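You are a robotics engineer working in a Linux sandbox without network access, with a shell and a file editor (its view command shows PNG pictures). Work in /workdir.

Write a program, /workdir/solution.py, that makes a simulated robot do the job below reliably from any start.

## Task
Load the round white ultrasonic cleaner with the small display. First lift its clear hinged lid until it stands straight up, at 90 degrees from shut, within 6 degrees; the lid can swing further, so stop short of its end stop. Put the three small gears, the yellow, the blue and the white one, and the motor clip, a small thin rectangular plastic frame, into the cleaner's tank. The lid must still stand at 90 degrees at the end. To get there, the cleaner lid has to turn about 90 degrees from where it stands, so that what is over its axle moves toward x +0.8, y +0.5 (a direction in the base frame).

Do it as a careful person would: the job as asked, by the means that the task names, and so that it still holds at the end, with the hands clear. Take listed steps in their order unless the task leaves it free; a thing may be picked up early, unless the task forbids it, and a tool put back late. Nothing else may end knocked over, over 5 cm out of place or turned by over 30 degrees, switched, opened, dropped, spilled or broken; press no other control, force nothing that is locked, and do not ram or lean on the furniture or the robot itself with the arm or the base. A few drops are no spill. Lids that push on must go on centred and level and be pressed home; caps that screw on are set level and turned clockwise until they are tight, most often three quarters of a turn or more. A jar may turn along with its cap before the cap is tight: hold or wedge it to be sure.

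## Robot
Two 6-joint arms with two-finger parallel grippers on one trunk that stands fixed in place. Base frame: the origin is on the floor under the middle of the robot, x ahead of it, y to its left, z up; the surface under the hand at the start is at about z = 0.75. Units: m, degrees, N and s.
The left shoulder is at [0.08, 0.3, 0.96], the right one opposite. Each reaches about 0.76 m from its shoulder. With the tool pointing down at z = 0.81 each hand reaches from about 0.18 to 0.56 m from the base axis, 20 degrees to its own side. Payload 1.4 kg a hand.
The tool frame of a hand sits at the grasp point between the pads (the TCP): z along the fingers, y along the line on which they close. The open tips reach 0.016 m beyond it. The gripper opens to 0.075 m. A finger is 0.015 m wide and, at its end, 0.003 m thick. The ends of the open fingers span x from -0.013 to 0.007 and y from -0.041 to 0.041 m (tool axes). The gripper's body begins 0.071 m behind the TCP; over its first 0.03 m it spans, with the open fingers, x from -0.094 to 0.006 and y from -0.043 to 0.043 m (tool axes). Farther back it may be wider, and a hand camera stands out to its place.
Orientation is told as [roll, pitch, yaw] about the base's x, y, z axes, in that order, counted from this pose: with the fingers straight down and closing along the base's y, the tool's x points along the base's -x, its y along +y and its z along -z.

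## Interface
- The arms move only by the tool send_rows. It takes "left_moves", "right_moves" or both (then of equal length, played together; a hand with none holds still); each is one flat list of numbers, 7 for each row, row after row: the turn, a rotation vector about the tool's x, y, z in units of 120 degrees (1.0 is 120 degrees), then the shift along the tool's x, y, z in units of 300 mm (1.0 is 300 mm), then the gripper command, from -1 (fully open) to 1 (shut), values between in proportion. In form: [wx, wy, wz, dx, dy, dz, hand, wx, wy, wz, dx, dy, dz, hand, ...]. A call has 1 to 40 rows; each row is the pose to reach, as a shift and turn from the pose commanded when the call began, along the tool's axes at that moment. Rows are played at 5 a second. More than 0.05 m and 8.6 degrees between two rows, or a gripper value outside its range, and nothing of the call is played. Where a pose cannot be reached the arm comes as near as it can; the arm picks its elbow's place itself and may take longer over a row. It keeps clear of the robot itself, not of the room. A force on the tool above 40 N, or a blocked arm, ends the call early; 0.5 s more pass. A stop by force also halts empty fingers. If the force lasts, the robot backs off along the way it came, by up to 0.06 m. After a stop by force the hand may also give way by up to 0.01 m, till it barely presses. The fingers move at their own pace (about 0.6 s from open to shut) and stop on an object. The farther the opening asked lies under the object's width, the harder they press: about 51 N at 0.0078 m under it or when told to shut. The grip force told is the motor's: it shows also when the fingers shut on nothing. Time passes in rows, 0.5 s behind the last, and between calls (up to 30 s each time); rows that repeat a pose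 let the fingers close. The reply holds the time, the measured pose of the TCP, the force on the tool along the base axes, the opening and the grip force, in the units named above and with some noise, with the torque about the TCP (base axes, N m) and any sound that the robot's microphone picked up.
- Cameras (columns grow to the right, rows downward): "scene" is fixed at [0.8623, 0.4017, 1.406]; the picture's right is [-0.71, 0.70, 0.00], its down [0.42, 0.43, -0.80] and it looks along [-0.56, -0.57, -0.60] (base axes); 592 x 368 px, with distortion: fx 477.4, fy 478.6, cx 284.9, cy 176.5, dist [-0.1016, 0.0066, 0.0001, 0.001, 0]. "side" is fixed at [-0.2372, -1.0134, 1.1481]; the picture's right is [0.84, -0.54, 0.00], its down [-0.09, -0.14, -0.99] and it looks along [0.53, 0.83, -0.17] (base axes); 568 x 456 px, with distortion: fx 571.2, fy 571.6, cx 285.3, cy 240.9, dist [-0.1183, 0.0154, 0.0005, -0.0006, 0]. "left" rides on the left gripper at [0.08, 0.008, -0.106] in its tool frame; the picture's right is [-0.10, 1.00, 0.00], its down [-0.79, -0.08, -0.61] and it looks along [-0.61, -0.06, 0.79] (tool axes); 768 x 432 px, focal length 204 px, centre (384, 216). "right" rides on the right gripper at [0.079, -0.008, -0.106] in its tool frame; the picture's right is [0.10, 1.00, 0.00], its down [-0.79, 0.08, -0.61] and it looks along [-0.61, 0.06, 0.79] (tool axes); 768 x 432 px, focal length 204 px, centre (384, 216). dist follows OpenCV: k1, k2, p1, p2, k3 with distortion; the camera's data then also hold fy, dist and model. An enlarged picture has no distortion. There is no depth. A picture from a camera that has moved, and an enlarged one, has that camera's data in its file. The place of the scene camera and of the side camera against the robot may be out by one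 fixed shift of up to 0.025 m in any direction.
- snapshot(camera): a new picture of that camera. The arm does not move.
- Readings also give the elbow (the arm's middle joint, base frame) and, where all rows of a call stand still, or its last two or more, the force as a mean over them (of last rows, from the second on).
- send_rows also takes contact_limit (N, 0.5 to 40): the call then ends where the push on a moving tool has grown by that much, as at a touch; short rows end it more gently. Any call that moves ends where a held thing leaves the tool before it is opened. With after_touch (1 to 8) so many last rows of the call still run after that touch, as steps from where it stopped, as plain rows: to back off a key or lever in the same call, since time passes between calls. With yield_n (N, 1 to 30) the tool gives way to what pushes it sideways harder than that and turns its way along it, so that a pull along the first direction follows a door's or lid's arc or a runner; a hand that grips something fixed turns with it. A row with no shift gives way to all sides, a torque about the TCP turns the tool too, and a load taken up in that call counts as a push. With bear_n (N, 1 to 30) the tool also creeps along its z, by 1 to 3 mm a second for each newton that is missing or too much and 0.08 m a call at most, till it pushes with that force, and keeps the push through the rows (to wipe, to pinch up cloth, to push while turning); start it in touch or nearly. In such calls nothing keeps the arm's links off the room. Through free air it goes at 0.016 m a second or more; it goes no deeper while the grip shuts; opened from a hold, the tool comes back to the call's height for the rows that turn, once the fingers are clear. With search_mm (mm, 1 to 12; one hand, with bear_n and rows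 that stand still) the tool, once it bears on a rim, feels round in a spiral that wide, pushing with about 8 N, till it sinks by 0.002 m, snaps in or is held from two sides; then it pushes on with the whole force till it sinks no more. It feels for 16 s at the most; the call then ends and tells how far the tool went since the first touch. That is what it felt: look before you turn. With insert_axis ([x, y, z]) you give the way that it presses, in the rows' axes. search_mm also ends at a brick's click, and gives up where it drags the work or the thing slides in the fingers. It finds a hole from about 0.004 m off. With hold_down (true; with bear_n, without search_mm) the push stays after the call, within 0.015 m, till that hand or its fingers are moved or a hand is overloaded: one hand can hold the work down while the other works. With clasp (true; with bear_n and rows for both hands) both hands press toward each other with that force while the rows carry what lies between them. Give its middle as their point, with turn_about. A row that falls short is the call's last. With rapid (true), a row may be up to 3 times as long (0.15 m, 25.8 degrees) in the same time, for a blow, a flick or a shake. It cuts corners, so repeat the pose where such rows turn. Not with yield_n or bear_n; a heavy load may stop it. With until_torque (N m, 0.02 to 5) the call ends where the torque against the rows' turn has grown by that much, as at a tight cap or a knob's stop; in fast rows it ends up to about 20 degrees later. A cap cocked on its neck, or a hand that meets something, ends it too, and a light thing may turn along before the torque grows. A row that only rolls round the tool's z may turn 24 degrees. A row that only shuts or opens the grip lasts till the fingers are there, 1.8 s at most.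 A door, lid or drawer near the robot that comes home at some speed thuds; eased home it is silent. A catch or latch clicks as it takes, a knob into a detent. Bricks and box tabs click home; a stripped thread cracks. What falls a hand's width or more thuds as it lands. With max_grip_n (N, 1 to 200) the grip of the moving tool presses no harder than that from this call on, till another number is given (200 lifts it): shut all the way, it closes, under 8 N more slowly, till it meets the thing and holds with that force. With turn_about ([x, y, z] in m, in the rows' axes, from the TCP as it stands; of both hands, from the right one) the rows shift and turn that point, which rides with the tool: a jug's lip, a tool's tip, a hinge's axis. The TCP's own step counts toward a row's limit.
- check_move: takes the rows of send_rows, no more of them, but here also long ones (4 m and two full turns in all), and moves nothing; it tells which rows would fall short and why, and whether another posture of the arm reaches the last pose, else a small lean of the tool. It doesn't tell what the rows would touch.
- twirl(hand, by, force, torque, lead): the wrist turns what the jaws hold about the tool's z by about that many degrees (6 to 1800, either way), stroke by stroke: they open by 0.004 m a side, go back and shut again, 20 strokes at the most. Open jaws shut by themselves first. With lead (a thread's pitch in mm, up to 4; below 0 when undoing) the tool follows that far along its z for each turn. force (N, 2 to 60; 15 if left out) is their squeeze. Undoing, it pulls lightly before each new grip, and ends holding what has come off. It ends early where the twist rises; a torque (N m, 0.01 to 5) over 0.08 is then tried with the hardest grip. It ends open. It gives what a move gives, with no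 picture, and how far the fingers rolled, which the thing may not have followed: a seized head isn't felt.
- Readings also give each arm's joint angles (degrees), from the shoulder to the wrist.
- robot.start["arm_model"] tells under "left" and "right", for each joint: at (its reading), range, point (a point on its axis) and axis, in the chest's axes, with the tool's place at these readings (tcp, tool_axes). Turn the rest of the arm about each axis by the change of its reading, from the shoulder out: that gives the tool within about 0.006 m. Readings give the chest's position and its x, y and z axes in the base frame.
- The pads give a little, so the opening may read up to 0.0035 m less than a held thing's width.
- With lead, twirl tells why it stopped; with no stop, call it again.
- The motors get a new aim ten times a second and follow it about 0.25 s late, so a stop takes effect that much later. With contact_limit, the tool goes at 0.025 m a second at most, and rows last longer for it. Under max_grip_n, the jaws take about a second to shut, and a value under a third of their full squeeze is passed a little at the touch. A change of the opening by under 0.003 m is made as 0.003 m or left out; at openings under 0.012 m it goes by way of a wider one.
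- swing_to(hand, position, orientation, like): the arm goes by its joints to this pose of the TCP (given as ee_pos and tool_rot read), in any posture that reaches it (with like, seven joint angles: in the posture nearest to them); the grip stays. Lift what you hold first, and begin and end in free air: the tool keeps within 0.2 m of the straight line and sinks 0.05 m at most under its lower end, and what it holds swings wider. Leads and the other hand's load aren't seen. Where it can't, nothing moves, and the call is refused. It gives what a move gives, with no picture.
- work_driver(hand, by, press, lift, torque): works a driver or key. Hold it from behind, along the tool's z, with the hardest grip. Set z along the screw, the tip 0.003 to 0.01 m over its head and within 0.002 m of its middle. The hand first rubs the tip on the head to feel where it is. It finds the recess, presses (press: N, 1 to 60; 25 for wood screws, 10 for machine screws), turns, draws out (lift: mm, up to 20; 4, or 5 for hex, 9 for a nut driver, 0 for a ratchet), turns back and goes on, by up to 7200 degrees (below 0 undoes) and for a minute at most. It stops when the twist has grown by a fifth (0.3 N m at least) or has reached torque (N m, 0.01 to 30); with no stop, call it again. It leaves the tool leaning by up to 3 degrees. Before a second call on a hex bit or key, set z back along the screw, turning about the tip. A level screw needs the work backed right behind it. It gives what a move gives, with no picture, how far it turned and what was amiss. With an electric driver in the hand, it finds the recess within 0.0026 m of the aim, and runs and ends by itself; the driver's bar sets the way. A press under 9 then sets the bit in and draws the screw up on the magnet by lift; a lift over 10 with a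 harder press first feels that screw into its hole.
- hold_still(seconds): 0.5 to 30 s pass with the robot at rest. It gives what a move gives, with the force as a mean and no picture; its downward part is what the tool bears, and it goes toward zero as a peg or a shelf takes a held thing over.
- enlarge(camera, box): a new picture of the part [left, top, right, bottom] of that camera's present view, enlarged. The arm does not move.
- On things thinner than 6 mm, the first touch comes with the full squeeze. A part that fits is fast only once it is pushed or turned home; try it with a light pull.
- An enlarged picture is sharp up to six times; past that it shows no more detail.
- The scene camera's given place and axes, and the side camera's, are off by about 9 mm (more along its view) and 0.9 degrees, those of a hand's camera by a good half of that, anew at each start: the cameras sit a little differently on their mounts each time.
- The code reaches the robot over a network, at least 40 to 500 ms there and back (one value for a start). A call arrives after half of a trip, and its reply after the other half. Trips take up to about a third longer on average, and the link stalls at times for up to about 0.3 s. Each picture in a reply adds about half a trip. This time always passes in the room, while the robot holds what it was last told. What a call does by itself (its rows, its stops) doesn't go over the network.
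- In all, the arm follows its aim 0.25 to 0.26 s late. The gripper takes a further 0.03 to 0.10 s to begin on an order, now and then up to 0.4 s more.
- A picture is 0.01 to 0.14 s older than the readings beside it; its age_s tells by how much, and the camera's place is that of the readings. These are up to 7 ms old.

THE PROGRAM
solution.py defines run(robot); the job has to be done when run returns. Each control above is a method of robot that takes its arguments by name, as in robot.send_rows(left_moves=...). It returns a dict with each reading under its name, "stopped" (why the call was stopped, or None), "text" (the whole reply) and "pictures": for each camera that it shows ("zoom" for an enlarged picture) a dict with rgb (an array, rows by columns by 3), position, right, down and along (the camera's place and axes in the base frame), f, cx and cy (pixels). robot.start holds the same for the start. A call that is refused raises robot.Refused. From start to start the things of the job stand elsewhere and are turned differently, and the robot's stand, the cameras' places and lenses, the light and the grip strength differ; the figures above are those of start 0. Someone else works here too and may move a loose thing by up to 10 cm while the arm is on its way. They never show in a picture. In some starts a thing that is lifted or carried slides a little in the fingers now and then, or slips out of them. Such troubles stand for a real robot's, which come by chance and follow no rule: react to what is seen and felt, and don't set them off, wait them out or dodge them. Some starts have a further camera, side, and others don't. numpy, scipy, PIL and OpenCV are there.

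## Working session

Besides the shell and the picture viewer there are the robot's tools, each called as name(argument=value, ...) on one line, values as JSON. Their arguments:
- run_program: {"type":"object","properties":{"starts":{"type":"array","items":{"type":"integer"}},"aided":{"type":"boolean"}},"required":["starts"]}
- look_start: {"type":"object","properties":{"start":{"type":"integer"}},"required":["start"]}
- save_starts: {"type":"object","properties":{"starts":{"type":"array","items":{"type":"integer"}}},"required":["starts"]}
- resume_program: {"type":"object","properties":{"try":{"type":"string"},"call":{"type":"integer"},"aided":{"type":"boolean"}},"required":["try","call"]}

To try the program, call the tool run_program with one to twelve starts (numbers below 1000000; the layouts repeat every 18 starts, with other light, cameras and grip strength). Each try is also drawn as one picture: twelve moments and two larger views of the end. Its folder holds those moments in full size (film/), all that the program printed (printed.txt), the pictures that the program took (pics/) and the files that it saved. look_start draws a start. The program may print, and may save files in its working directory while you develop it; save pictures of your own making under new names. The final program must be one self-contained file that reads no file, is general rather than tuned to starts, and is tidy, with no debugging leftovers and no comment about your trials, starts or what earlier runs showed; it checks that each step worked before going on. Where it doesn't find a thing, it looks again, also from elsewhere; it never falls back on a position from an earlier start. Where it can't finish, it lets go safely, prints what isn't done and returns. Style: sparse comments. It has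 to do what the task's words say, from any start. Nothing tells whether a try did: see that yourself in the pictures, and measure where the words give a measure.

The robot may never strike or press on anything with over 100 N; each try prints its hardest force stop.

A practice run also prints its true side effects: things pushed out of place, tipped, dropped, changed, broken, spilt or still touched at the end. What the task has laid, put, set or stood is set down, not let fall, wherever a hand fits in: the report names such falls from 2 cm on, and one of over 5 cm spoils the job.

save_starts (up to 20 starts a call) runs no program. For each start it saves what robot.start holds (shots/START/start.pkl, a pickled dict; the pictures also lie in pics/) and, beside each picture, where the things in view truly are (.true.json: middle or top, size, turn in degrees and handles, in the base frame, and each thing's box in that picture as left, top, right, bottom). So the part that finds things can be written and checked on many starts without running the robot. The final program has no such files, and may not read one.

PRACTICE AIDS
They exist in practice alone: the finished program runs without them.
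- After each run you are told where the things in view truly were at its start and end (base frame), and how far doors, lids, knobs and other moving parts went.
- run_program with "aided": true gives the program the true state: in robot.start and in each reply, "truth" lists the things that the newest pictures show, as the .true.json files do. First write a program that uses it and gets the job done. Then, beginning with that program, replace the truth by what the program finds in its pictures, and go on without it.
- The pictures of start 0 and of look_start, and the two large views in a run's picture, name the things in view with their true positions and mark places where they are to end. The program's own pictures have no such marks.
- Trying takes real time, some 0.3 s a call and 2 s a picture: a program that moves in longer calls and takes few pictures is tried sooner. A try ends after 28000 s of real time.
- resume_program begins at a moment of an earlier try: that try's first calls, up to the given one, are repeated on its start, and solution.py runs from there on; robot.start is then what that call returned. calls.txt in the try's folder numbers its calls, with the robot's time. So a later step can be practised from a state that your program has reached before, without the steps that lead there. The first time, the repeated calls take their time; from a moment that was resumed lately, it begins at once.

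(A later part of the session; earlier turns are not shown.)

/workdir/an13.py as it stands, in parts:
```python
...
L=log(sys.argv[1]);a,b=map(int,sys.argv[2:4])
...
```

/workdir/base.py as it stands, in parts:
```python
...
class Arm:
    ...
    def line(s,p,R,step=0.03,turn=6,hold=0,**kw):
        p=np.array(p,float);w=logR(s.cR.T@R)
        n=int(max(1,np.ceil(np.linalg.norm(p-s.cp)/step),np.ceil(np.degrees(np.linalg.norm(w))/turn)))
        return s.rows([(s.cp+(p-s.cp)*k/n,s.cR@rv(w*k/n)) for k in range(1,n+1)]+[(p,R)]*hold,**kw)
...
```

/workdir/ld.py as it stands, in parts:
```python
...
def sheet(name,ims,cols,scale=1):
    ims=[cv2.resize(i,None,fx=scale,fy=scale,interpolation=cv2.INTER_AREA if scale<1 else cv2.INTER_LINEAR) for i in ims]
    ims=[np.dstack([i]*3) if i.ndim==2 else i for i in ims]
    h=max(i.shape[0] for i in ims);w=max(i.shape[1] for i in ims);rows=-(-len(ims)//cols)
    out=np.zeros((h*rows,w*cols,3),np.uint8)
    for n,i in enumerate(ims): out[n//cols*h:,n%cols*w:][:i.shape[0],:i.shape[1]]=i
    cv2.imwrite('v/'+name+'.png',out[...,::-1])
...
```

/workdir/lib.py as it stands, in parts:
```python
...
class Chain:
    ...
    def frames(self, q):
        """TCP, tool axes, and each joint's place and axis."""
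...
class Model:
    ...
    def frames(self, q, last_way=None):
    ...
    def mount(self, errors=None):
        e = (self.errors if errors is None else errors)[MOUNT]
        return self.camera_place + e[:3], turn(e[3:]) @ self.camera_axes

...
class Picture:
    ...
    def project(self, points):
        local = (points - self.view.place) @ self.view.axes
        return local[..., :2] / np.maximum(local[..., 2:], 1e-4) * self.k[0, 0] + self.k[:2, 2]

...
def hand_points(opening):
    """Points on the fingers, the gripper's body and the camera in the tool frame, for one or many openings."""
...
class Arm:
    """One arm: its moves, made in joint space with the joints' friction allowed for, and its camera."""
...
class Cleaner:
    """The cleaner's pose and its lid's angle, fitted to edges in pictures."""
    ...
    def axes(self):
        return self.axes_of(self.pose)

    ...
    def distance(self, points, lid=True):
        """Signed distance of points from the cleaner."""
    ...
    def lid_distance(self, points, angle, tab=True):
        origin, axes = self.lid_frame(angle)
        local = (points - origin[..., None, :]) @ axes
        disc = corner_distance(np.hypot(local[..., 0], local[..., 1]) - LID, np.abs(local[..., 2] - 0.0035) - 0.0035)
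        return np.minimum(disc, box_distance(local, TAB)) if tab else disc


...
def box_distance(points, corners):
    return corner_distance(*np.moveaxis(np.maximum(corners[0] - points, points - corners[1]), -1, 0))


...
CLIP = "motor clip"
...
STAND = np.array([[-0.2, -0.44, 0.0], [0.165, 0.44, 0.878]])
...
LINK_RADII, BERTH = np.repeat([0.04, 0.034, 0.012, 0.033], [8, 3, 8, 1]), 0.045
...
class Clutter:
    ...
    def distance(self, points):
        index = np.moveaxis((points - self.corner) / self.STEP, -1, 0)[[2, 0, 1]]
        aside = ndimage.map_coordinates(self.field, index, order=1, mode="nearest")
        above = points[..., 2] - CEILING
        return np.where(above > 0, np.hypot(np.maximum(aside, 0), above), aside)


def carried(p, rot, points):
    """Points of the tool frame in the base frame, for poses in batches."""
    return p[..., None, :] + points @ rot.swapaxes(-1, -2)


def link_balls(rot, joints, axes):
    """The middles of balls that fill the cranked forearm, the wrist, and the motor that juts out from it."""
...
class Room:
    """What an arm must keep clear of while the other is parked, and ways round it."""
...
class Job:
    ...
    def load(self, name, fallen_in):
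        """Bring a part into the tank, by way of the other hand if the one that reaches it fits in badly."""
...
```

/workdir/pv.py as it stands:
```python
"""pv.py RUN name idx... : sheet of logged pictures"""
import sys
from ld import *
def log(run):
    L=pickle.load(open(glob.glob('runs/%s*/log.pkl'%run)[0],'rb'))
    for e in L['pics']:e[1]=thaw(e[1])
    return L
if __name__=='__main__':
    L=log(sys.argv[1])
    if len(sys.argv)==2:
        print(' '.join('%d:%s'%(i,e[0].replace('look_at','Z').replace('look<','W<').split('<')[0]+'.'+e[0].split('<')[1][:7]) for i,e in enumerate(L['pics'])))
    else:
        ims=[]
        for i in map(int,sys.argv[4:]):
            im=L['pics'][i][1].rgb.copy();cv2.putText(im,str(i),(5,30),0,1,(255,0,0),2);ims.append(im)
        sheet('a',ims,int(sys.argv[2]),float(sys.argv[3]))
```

```bash
cd /workdir; cat an13.py; cat > an18.py <<'E'
"""an18.py RUN line... : model gaps at the moves logged at these trace lines"""
import sys,glob,pickle,types,numpy as np
from lib import *
np.set_printoptions(precision=0,suppress=True,linewidth=200)
d=glob.glob('runs/%s*'%sys.argv[1])[0];L=pickle.load(open(d+'/log.pkl','rb'))
st=pickle.load(open('shots/0/start.pkl','rb'));rb=types.SimpleNamespace(start=st)
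arms=[Arm(rb,'right'),Arm(rb,'left')]
for a,e in zip(arms,L['errors']):a.model.errors=e
room=Room(arms);c=Cleaner((0,0),0);c.pose,c.angle=L['cleaner'];room.cleaner=c
for m in L['moves']:
    if int(sys.argv[2])<=m[9]<=int(sys.argv[3]):
        a=arms[m[0]=='left'];a.opening=m[7]
        for nm,q in(('end',m[5]),('aim',m[4][-1])):
            p,rot,j,ax=a.model.frames(q);B=link_balls(rot,j,ax);H=carried(p,rot,hand_points(m[7]))
            g=c.distance(B)-LINK_RADII;h=c.distance(H);o=room.parked[a].query(B)[0]-.075-LINK_RADII
            print(m[9],m[0][0],m[1][:22],len(m[4]),nm,'p',p*1000,'link %.0f #%d'%(g.min()*1e3,g.argmin()),'hand %.0f'%(h.min()*1e3),hand_points(m[7])[h.argmin()]*1e3,'lid %.0f'%(1e3*c.lid_distance(H,c.angle).min()),'low %.0f'%(H[:,2].min()*1e3-750),'other %.0f'%(o.min()*1e3),'stand %.0f'%(1e3*(box_distance(B,STAND)-LINK_RADII).min()),'q',np.degrees(q))
E
python3 an18.py 019_start78 146 150; python3 an18.py 019_start87 108 112;  python3 an18.py 019_start86 134 139; sed -n 139,175p runs/019_start86/trace.txt | cut -c1-140
```

```text
import sys
from pv import *
L=log(sys.argv[1]);a,b=map(int,sys.argv[2:4])
for m in L['moves']:
    side,cal,q0,a0,aims,q,clock,op,F,line=m
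    if a<=line<=b: print(line,cal[:30],'t%.1f'%clock,len(aims),'q',np.degrees(q).round(1),'aim-q',np.degrees(aims[-1]-q).round(1),F)
146 l send<follow<go 8 end p [479.  35. 826.] link 26 #19 hand 21 [-97.  43. -62.] lid 21 low 59 other 223 stand 231 q [ 31.  49.  70.  49.  71. -60.]
146 l send<follow<go 8 aim p [475.  36. 817.] link 25 #19 hand 15 [  7. -26. -33.] lid 23 low 49 other 222 stand 228 q [ 31.  50.  70.  49.  71. -61.]
147 l send<follow<go 8 end p [498.  24. 818.] link 19 #19 hand 8 [-97.  43. -62.] lid 8 low 50 other 219 stand 230 q [ 31.  50.  71.  41.  71. -60.]
147 l send<follow<go 8 aim p [474.  35. 786.] link 24 #19 hand -12 [ 7. 12. 16.] lid 24 low 19 other 224 stand 222 q [ 31.  52.  73.  44.  70. -61.]
148 l send<follow<go 8 end p [499.  24. 818.] link 19 #19 hand 8 [-97.  43. -62.] lid 8 low 50 other 219 stand 230 q [ 31.  50.  71.  41.  71. -60.]
148 l send<follow<go 8 aim p [474.  35. 786.] link 24 #19 hand -12 [ 7. 12. 16.] lid 24 low 19 other 224 stand 222 q [ 31.  52.  73.  44.  70. -61.]
150 l send<follow<go 8 end p [478.  36. 881.] link 38 #10 hand 24 [-71.  43. -62.] lid 24 low 114 other 221 stand 236 q [ 31.  47.  61.  60.  70. -61.]
150 l send<follow<go 8 aim p [479.  33. 891.] link 39 #10 hand 26 [-45.  43. -62.] lid 26 low 123 other 220 stand 238 q [ 31.  46.  60.  61.  70. -61.]
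108 r send<follow<travel 23 end p [ 643. -102.  888.] link 111 #10 hand 92 [-97. -14. -90.] lid 92 low 117 other 264 stand 203 q [  26.   61.   43.   52.  101. -103.]
108 r send<follow<travel 23 aim p [ 644. -101.  883.] link 109 #10 hand 90 [-97. -14. -90.] lid 90 low 113 other 262 stand 200 q [  26.   62.   42.   52.  102. -103.]
109 r send<follow<travel 26 end p [195. 197. 931.] link 276 #10 hand 205 [ 104.   20. -106.] lid 205 low 161 other 54 stand 88 q [ 85.  44.  61.  62. 110. -86.]
109 r send<follow<travel 26 aim p [219. 210. 919.] link 255 #10 hand 184 [ 104.   20. -106.] lid 184 low 149 other 47 stand 73 q [ 83.  48.  58.  58. 111. -83.]
110 r send<follow<travel 8 end p [195. 197. 931.] link 276 #10 hand 205 [ 104.   20. -106.] lid 205 low 161 other 54 stand 88 q [ 85.  44.  61.  62. 110. -86.]
110 r send<follow<travel 8 aim p [219. 210. 919.] link 255 #10 hand 184 [ 104.   20. -106.] lid 184 low 149 other 47 stand 73 q [ 83.  48.  58.  58. 111. -83.]
134 l send<follow<travel 20 end p [617.  14. 863.] link 142 #10 hand 86 [  7. -36.  13.] lid 130 low 97 other 256 stand 200 q [ 25.  61.  48.  24.  76. -15.]
134 l send<follow<travel 20 aim p [617.  11. 857.] link 136 #10 hand 83 [  7. -37.   9.] lid 129 low 91 other 256 stand 196 q [ 25.  62.  46.  25.  75. -16.]
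138 l send<follow<go 19 end p [637. -10. 767.] link 88 #10 hand 44 [-33. -40. -12.] lid 155 low 1 other 268 stand 141 q [ 27.  83.  24.  26.  77. -14.]
138 l send<follow<go 19 aim p [633. -15. 756.] link 81 #10 hand 36 [-40. -44. -19.] lid 155 low -11 other 265 stand 132 q [ 27.  87.  19.  28.  77. -14.]
138 l send<follow<go 9 end p [616.  10. 867.] link 142 #10 hand 83 [  7. -36.  16.] lid 126 low 101 other 252 stand 200 q [ 26.  61.  48.  24.  76. -15.]
138 l send<follow<go 9 aim p [614.  12. 863.] link 140 #10 hand 83 [  7. -36.  13.] lid 127 low 97 other 254 stand 199 q [ 25.  61.  47.  25.  75. -16.]
   go withdraw<recover<attempt miss [ 0.8  2.6 -7.2] F [11.0, -6.0, 1.1] w65.0 t567
   via 1
   via 1
  LAG 23 [-0.1  2.1 -3.4  2.   0.5 -0.3] q [ 30.1  65.4  30.   49.4  93.3 -91.3] clock: 580.5 | left_ee_pos: [0.3974, 0.3031, 0.8838] | left
  locate#72 motor clip 1.61 [647.  -20.5] off [0.5 1. ] links 7 el 58 z750
  plan_grasp right cost 9.2 gap -1 open 66 y-11 t50 l0
   via 1
  locate#74 motor clip 2.08 [647.5 -21. ] off [ 0.5 -0.5] links 7 el 49 z750
  plan_grasp right cost 9.2 gap -1 open 66 y-11 t50 l0
   via 1
  locate#76 motor clip 1.84 [647.  -20.5] off [0. 0.] links 7 el 68 z750
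  plan_grasp right cost 9.2 gap -1 open 66 y-11 t50 l0
  plan_grasp left cost 4.5 gap 13 open 65 y-47 t50 l0
   via 1
   via 1
  locate#78 motor clip 1.32 [647.5 -20.5] off [0.5 0. ] links 7 el 33 z750
   drift [0.5 0.2 0.2] links 7
   go close_in<pinch<pick miss [-3.4  0.1 -6.3] F [-9.2, 5.9, 1.6] w65.0 t659
   go close_in<pinch<pick miss [2.8 1.1 6.7] F [7.9, -3.9, -3.0] w65.0 t660
   go close_in<pinch<pick miss [-3.3 -0.5 -6.2] F [-8.9, 6.3, 2.2] w65.0 t662
   jaws 0.0 -> 35.2 13.1 N
   go withdraw<lift<pick miss [1.  1.7 5.2] F [5.9, -2.3, -2.6] w35.2 t671
  plan_placing left cost 11.7 gap 2 open 40 y-82 t44 l7
  plan_grasp right cost 0.8 gap 13 open 50 y-43 t25 l0
  plan_grasp left cost 2.7 gap 4 open 44 y-51 t50 l0
  plan_grasp right cost 2.6 gap 7 open 65 y57 t-10 l0
  plan_grasp left cost 4.5 gap 2 open 63 y-128 t50 l0
  plan_grasp right cost 0.9 gap 14 open 51 y-27 t30 l0
  plan_grasp left cost 4.0 gap 2 open 59 y-50 t50 l-0
  plan_grasp right cost 0.5 gap 14 open 49 y145 t5 l-0
  plan_grasp left cost 7.0 gap -1 open 63 y-115 t50 l0
  plan_grasp right cost 0.7 gap 9 open 55 y130 t10 l0
  plan_grasp left cost 5.1 gap -1 open 52 y-34 t50 l0
  plan_grasp right cost 4.5 gap 5 open 67 y6 t20 l0
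  plan_grasp left cost 21.3 gap -12 open 66 y-121 t50 l0
  plan_grasp right cost 1.5 gap 5 open 58 y-33 t5 l0
  plan_grasp left cost 12.1 gap -7 open 63 y-127 t50 l0
```

```bash
cd /workdir; python3 - <<'E'
import pickle,types,numpy as np
from lib import *
np.set_printoptions(precision=3,suppress=True,linewidth=200)
st=pickle.load(open('shots/0/start.pkl','rb'))
for s in('right','left'):
    a=Arm(types.SimpleNamespace(start=st),s);p,rot,j,ax=a.chain.frames(a.chain.home)
    print(s,np.degrees(a.chain.low),np.degrees(a.chain.high));print(np.c_[j,ax]);print(link_balls(rot,j,ax)[[0,1,7,8,10,11,15,19]])
E
sed -n 60,118p runs/019_start87/trace.txt | cut -c1-150; sed -n 40,60p runs/019_start86/trace.txt | cut -c1-150
```

```text
right [-145.5    -85.5     19.767  -85.5      4.5   -115.5  ] [170.5 115.5 172.5  85.5 175.5 115.5]
[[ 0.06  -0.3    0.919  0.     0.     1.   ]
 [ 0.08  -0.3    0.96   0.004  1.     0.   ]
 [ 0.199 -0.301  1.196  0.004  1.     0.   ]
 [ 0.441 -0.302  1.125  0.004  1.     0.   ]
 [ 0.481 -0.302  1.051 -1.     0.004  0.   ]
 [ 0.441 -0.302  1.015 -0.    -0.008 -1.   ]]
[[ 0.199 -0.301  1.196]
 [ 0.216 -0.301  1.253]
 [ 0.441 -0.302  1.125]
 [ 0.441 -0.302  1.055]
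 [ 0.441 -0.302  0.975]
 [ 0.521 -0.281  1.051]
 [ 0.521 -0.323  1.051]
 [ 0.499 -0.302  1.051]]
left [-145.5    -85.5     19.732  -85.5      4.5   -115.5  ] [170.5 115.5 172.5  85.5 175.5 115.5]
[[ 0.06   0.3    0.919  0.     0.    -1.   ]
 [ 0.08   0.3    0.96   0.002  1.     0.   ]
 [ 0.198  0.3    1.196  0.002  1.     0.   ]
 [ 0.441  0.299  1.126  0.002  1.     0.   ]
 [ 0.48   0.299  1.052  1.    -0.002  0.   ]
 [ 0.441  0.299  1.016  0.    -0.007  1.   ]]
[[0.198 0.3   1.196]
 [0.215 0.3   1.254]
 [0.441 0.299 1.126]
 [0.441 0.299 1.056]
 [0.441 0.3   0.976]
 [0.44  0.32  1.052]
 [0.44  0.278 1.052]
 [0.462 0.299 1.052]]
  locate#32 blue gear 0.77 [441.6  47.7] off [19.5  0.3] links 7 el 76 z781
  tank#32 let go [ 11.8  -2.4 107.8] new [-12.9  14.6]
  plan_taking_out right cost 1.9 gap 6 open 25 y-15 t31 l12
  plan_taking_out left cost 0.4 gap 9 open 26 y-35 t30 l6
   via 1
   via 2
survey left [13, 11, 16, 22, 20, 17, 16, 10, 13, 21, 13, 12, 15, 10, 14, 14, 11, 7, 10, 8, 8, 7, 9, 5, 9, 8, 7, 7, 5, 6] tips 2
   via 2
   shift cleaner_shif [ 0.1  0.  -0.2]
   drift [-0.3 -0.9  0. ] links 7
   go lower<take_out<load miss [ 1.4 -0.2 -0.3] F [1.0, 0.2, 1.5] w25.8 t286
   go close_in<pinch<take_out miss [ 1.6 -0.1 -9.6] F [-2.7, 1.7, 9.7] w25.8 t288
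   jaws 0.0 -> 14.4 15.4 N
   go withdraw<lift<take_out miss [0.5 0.2 1.1] F [0.0, 0.6, -1.5] w14.4 t294
  plan_placing left cost 0.2 gap 13 open 19 y-43 t29 l4
   shift cleaner_shif [-0.  -0.  -0.1]
   drift [ 0.1 -0.1 -0.2] links 7
   go lower<set_down<_set_down miss [ 1.5 -0.4 -0.4] F [-0.3, -0.4, 2.8] w14.4 t304
   go close_in<set_down<_set_down miss [ 1.2 -0.6 -0.6] F [-0.1, -0.8, 2.5] w14.4 t306
   jaws 19.4 -> 19.5 0.0 N
   go withdraw<set_down<_set_down miss [-0.1 -0.3  3. ] F [-0.6, 0.6, -2.0] w19.5 t311
   via 1
  locate#43 blue gear 0.58 [433.1  43.2] off [11.  -4.2] links 7 el 79 z781
  tank#43 let go [11.7 -4.5  7.5] new [-4.  11.1]
   via 1
  locate#45 white gear 1.05 [ 539.3 -152. ] off [0.5 0. ] links 7 el 72 z750
  plan_grasp right cost 0.1 gap 14 open 33 y17 t10 l0
   go pick<load<fetch miss [-0.2 -0.3  0.4] F [-0.1, -0.2, 2.1] w33.0 t342
  locate#47 white gear 1.06 [ 539.3 -152. ] off [0. 0.] links 7 el 55 z750
   drift [ 0.3 -0.1  0.1] links 7
   go close_in<pinch<pick miss [ 0.3  0.2 -6.2] F [2.4, 0.7, 3.9] w33.0 t347
   jaws 0.0 -> 15.3 14.0 N
   go withdraw<lift<pick miss [0.5 0.6 5.3] F [0.8, 0.1, -2.7] w15.3 t354
  plan_placing right cost 2.4 gap 6 open 20 y124 t18 l-20
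   via 1
   shift cleaner_shif [-0. -0. -0.]
   drift [ 0.  -0.1 -0.1] links 7
   go lower<set_down<_set_down miss [0.5 0.2 0.3] F [-0.1, -0.6, 0.5] w15.3 t370
   go close_in<set_down<_set_down miss [ 0.5 -0.1  0.6] F [-0.9, -0.5, 1.4] w15.3 t372
   jaws 20.3 -> 20.4 0.1 N
   go withdraw<set_down<_set_down miss [-0.6 -0.2  2.3] F [-0.9, 1.4, -2.6] w20.4 t377
  locate#50 white gear 0.55 [449.3  56.2] off [27.2  8.8] links 7 el 77 z781
  tank#50 let go [26.1  6.3 12.7] new [-24.4  14.9]
   via 1
   via 2
   via 1
   via 1
   via 2
   via 1
   via 2
  LAG 26 [-2.1  3.7 -2.6 -3.9  1.9  3. ] q [ 85.5  43.9  60.8  62.3 109.5 -86.4] clock: 540.7 | left_ee_pos: [0.3969, 0.302, 0.8849] | left_tool_rot: 
  LAG 8 [-2.1  3.7 -2.6 -3.9  1.9  3. ] q [ 85.5  43.9  60.7  62.3 109.5 -86.4] clock: 542.9 | left_ee_pos: [0.3969, 0.3021, 0.8849] | left_tool_rot: 
TROUBLE arm did not follow send<follow<travel
   via 1
   via 1
   via 1
   via 1
   via 1
  locate#83 motor clip 1.28 [ 251.8 -190.1] off [ 1.  -0.5] links 7 el 81 z750
   go lower<set_down<_set_down miss [ 0.5  0.7 -1.2] F [-0.7, -0.2, 2.0] w16.5 t174
   go close_in<set_down<_set_down miss [-0.2  0.2  0.1] F [-1.9, -0.1, 1.9] w16.5 t176
   jaws 21.5 -> 21.5 0.0 N
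   go withdraw<set_down<_set_down miss [0.2 0.1 2.9] F [-1.9, 0.1, -2.5] w21.5 t181
   via 1
  locate#26 yellow gear 0.78 [ 495.9 -129.1] off [0.2 0. ] links 7 el 82 z781
  tank#26 let go [ 0.5 -3.2  9.1] new [0.2 0. ]
  locate#28 blue gear 0.80 [577.9 105.3] off [0.5 0.5] links 7 el 49 z750
  plan_grasp right cost 1.5 gap 5 open 32 y50 t45 l-0
   via 1
  locate#30 blue gear 0.82 [577.7 105. ] off [-0.2 -0.3] links 7 el 33 z750
   drift [-0.2  0.5 -0.3] links 7
   go close_in<pinch<pick miss [-3.2  1.5 -5.8] F [-7.4, -6.3, 1.1] w31.5 t218
   go close_in<pinch<pick miss [1.5 0.5 6.5] F [7.2, 4.9, -1.8] w31.5 t220
   go close_in<pinch<pick miss [-2.1 -0.4 -5.7] F [-4.6, -4.4, 2.5] w31.5 t222
   go close_in<pinch<pick miss [2.8 0.3 6.3] F [6.6, 4.9, -2.1] w31.5 t224
   go close_in<pinch<pick miss [-2.8 -0.9 -5.7] F [-8.2, -5.2, 0.9] w31.5 t226
   jaws 0.0 -> 0.0 17.1 N
   jaws 31.8 -> 31.9 0.1 N
   go withdraw<pick<load miss [ 1.  -2.   5.1] F [8.8, 6.6, -0.8] w31.9 t237
TROUBLE fingers missed blue gear pick<load<fetch
```

```bash
cd /workdir; cat > an19.py <<'E'
"""where the held part truly is against the fingertips, at the look above the tank"""
import sys,glob
from pv import *
np.set_printoptions(precision=1,suppress=True,linewidth=200)
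NM={.018:'yellow gear',.015:'blue gear',.016:'white gear',.032:CLIP}
ims=[]
for d in sorted(glob.glob('runs/014_*')+glob.glob('runs/019_*'))[:int(sys.argv[1])]:
    L=log(d[5:]);P=L['pics'];n=0
    for i,e in enumerate(P):
        if not e[0].startswith('look<cleaner_shift<load'): continue
        pic=e[1];v=pic.view;place,axes=v.model.mount();rot=v.axes@axes.T;p=v.place-rot@place
        T=P[min(i+1,len(P)-1)][4];c=Cleaner((0,0),0);c.pose,c.angle=e[2]
        held=[(k,t) for k,t in e[4].items() if k[1] in NM and t['centre'][2]>.83]
        off=c.middle-(np.array(e[4]['cleaner lid',0]['pivot'])+.069*c.axes[:,0]);off[2]=0
        for k,t in held: print(d[5:],i,NM[k[1]][:5],'in tool',(np.array(t['centre'])+off-p)@rot*1000,'open %.1f'%(v.opening*1000),'tilt %.0f'%np.degrees(np.arccos(-rot[2,2])))
        uv=pic.project(p+rot@[0,0,.012]).astype(int)
        if len(ims)<40: ims.append(pic.rgb[max(0,uv[1]-60):uv[1]+60,uv[0]-80:uv[0]+80].copy())
    del L,P
sheet('a',[cv2.resize(i,(160,120)) for i in ims],8,1.2)
E
python3 an19.py 14 | head -70
```

```text
014_start36 20 yello in tool [ 1.  -0.3 14.8] open 16.3 tilt 25
014_start36 27 blue  in tool [ 2.6 -0.2 14.5] open 14.4 tilt 20
014_start36 34 white in tool [ 5.3 -0.3 15.5] open 15.6 tilt 34
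014_start36 41 motor in tool [ 2.7  1.  15. ] open 31.4 tilt 21
014_start36 46 motor in tool [ 3.5  0.5 14.8] open 31.4 tilt 22
014_start36 51 motor in tool [ 2.7 -0.5 14.6] open 31.7 tilt 30
014_start36 56 motor in tool [ 1.4 -0.2 14.7] open 31.7 tilt 21
014_start36 61 motor in tool [ 1.7  2.4 14.8] open 31.7 tilt 31
014_start36 66 motor in tool [ 3.1 -1.5 14. ] open 31.9 tilt 23
014_start36 71 motor in tool [-0.4  2.5 13.9] open 31.7 tilt 19
014_start36 76 motor in tool [-0.3  3.6 13.7] open 31.7 tilt 21
014_start40 19 yello in tool [-0.6  1.4 15.8] open 16.6 tilt 27
014_start40 26 blue  in tool [ 0.7  1.3 14.8] open 14.3 tilt 28
014_start40 33 white in tool [ 4.6  0.7 14.7] open 15.4 tilt 25
014_start40 40 motor in tool [-1.7  0.9 17. ] open 31.7 tilt 32
014_start42 20 yello in tool [ 2.3 -0.5 15.4] open 16.5 tilt 17
014_start42 27 blue  in tool [ 0.8 -1.4 14.6] open 14.5 tilt 31
014_start42 34 white in tool [ 0.2 -1.7 14.8] open 15.2 tilt 16
014_start42 41 motor in tool [ 3.5 -1.  14.7] open 31.8 tilt 22
014_start44 20 yello in tool [-0.7  0.4 15.8] open 16.3 tilt 22
014_start44 27 blue  in tool [ 0.5 -0.1 15.5] open 14.4 tilt 30
014_start44 42 white in tool [-0.5  0.8 16. ] open 15.6 tilt 16
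014_start44 49 motor in tool [ 2.6  0.  15.5] open 31.5 tilt 21
014_start46 19 yello in tool [-1.  -0.6 15.7] open 16.4 tilt 20
014_start46 26 blue  in tool [-1.1 -0.  15.4] open 14.2 tilt 33
014_start46 39 white in tool [ 6.  -0.3 13.7] open 15.2 tilt 13
014_start46 56 motor in tool [ 4.3 -0.7 15.1] open 31.6 tilt 17
014_start49 20 yello in tool [-0.1  0.6 15.7] open 16.4 tilt 24
014_start49 27 blue  in tool [-1.5  0.4 15.6] open 14.4 tilt 36
014_start49 39 white in tool [ 2.1  0.6 16.3] open 15.5 tilt 15
014_start49 54 motor in tool [-0.3 -0.7 15.6] open 31.7 tilt 26
014_start51 19 yello in tool [-1.9 -0.4 15.2] open 16.4 tilt 20
014_start51 26 blue  in tool [ 3.2 -0.7 15.2] open 14.8 tilt 30
014_start51 33 white in tool [ 2.6 -0.7 15.4] open 15.5 tilt 14
014_start51 68 motor in tool [ 4.1 -0.3 14.8] open 31.7 tilt 27
014_start53 19 yello in tool [ 5.3 -0.1 13.6] open 16.2 tilt 22
014_start53 26 blue  in tool [ 4.4  1.5 14.4] open 14.2 tilt 23
014_start53 33 white in tool [ 0.7  1.4 15.5] open 15.5 tilt 15
014_start53 38 white in tool [-0.   0.5 15.8] open 15.5 tilt 17
014_start53 43 white in tool [ 3.5  1.1 16.7] open 15.5 tilt 18
014_start53 48 white in tool [-0.8  0.3 15.9] open 15.5 tilt 17
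014_start53 55 motor in tool [-1.7 -0.1 16. ] open 31.7 tilt 29
019_start76 22 yello in tool [ 3.2 -0.2 14. ] open 16.3 tilt 30
019_start76 29 blue  in tool [-1.  -0.5 14.7] open 14.3 tilt 47
019_start76 43 blue  in tool [ 1.3 -0.5 15.3] open 14.5 tilt 27
019_start76 50 white in tool [ 5.8  0.5 12.5] open 15.0 tilt 40
019_start76 57 motor in tool [-4.   0.  15.5] open 31.8 tilt 30
019_start76 91 yello in tool [ 0.4 -0.3 19.8] open 4.8 tilt 15
019_start76 91 motor in tool [-4.5  8.9 18.7] open 4.8 tilt 15
019_start78 19 yello in tool [ 2.6 -0.7 14.4] open 16.5 tilt 18
019_start78 26 blue  in tool [-0.9 -0.5 15.2] open 14.3 tilt 30
019_start78 34 blue  in tool [ 3.4  0.1 18.3] open 4.9 tilt 24
019_start78 41 white in tool [ 1.1 -0.9 15.1] open 15.4 tilt 25
019_start78 74 motor in tool [-0.  -1.1 16.7] open 31.3 tilt 20
019_start78 88 motor in tool [ 6.2 12.3 16.4] open 4.6 tilt 17
019_start82 25 yello in tool [-1.2 -1.6 15.2] open 16.6 tilt 25
019_start82 32 blue  in tool [-0.7 -1.  16.4] open 14.1 tilt 20
019_start82 40 blue  in tool [ 3.4  0.3 14.6] open 14.4 tilt 45
019_start82 47 white in tool [ 4.3 -0.1 15. ] open 15.4 tilt 20
019_start82 54 motor in tool [-2.   0.2 16.4] open 31.7 tilt 27
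019_start82 58 motor in tool [  5.3 -12.8  13.5] open 4.8 tilt 30
019_start83 107 yello in tool [ -6.8 -51.2  49.5] open 14.4 tilt 39
019_start83 107 blue  in tool [-0.3  1.1 15.8] open 14.4 tilt 39
019_start83 111 yello in tool [-41.9 -10.   61.2] open 6.2 tilt 22
019_start83 111 blue  in tool [ 1.7 -0.  11.6] open 6.2 tilt 22
019_start83 120 yello in tool [ 31.1 -58.1  30.5] open 15.4 tilt 39
019_start83 120 white in tool [-0.4  0.4 15.1] open 15.4 tilt 39
019_start83 127 yello in tool [ 32.  -66.1  34. ] open 31.7 tilt 36
019_start83 127 motor in tool [ 2.3 -0.  15.5] open 31.7 tilt 36
019_start83 143 yello in tool [ 26.1 -59.8  31.9] open 4.3 tilt 36
```

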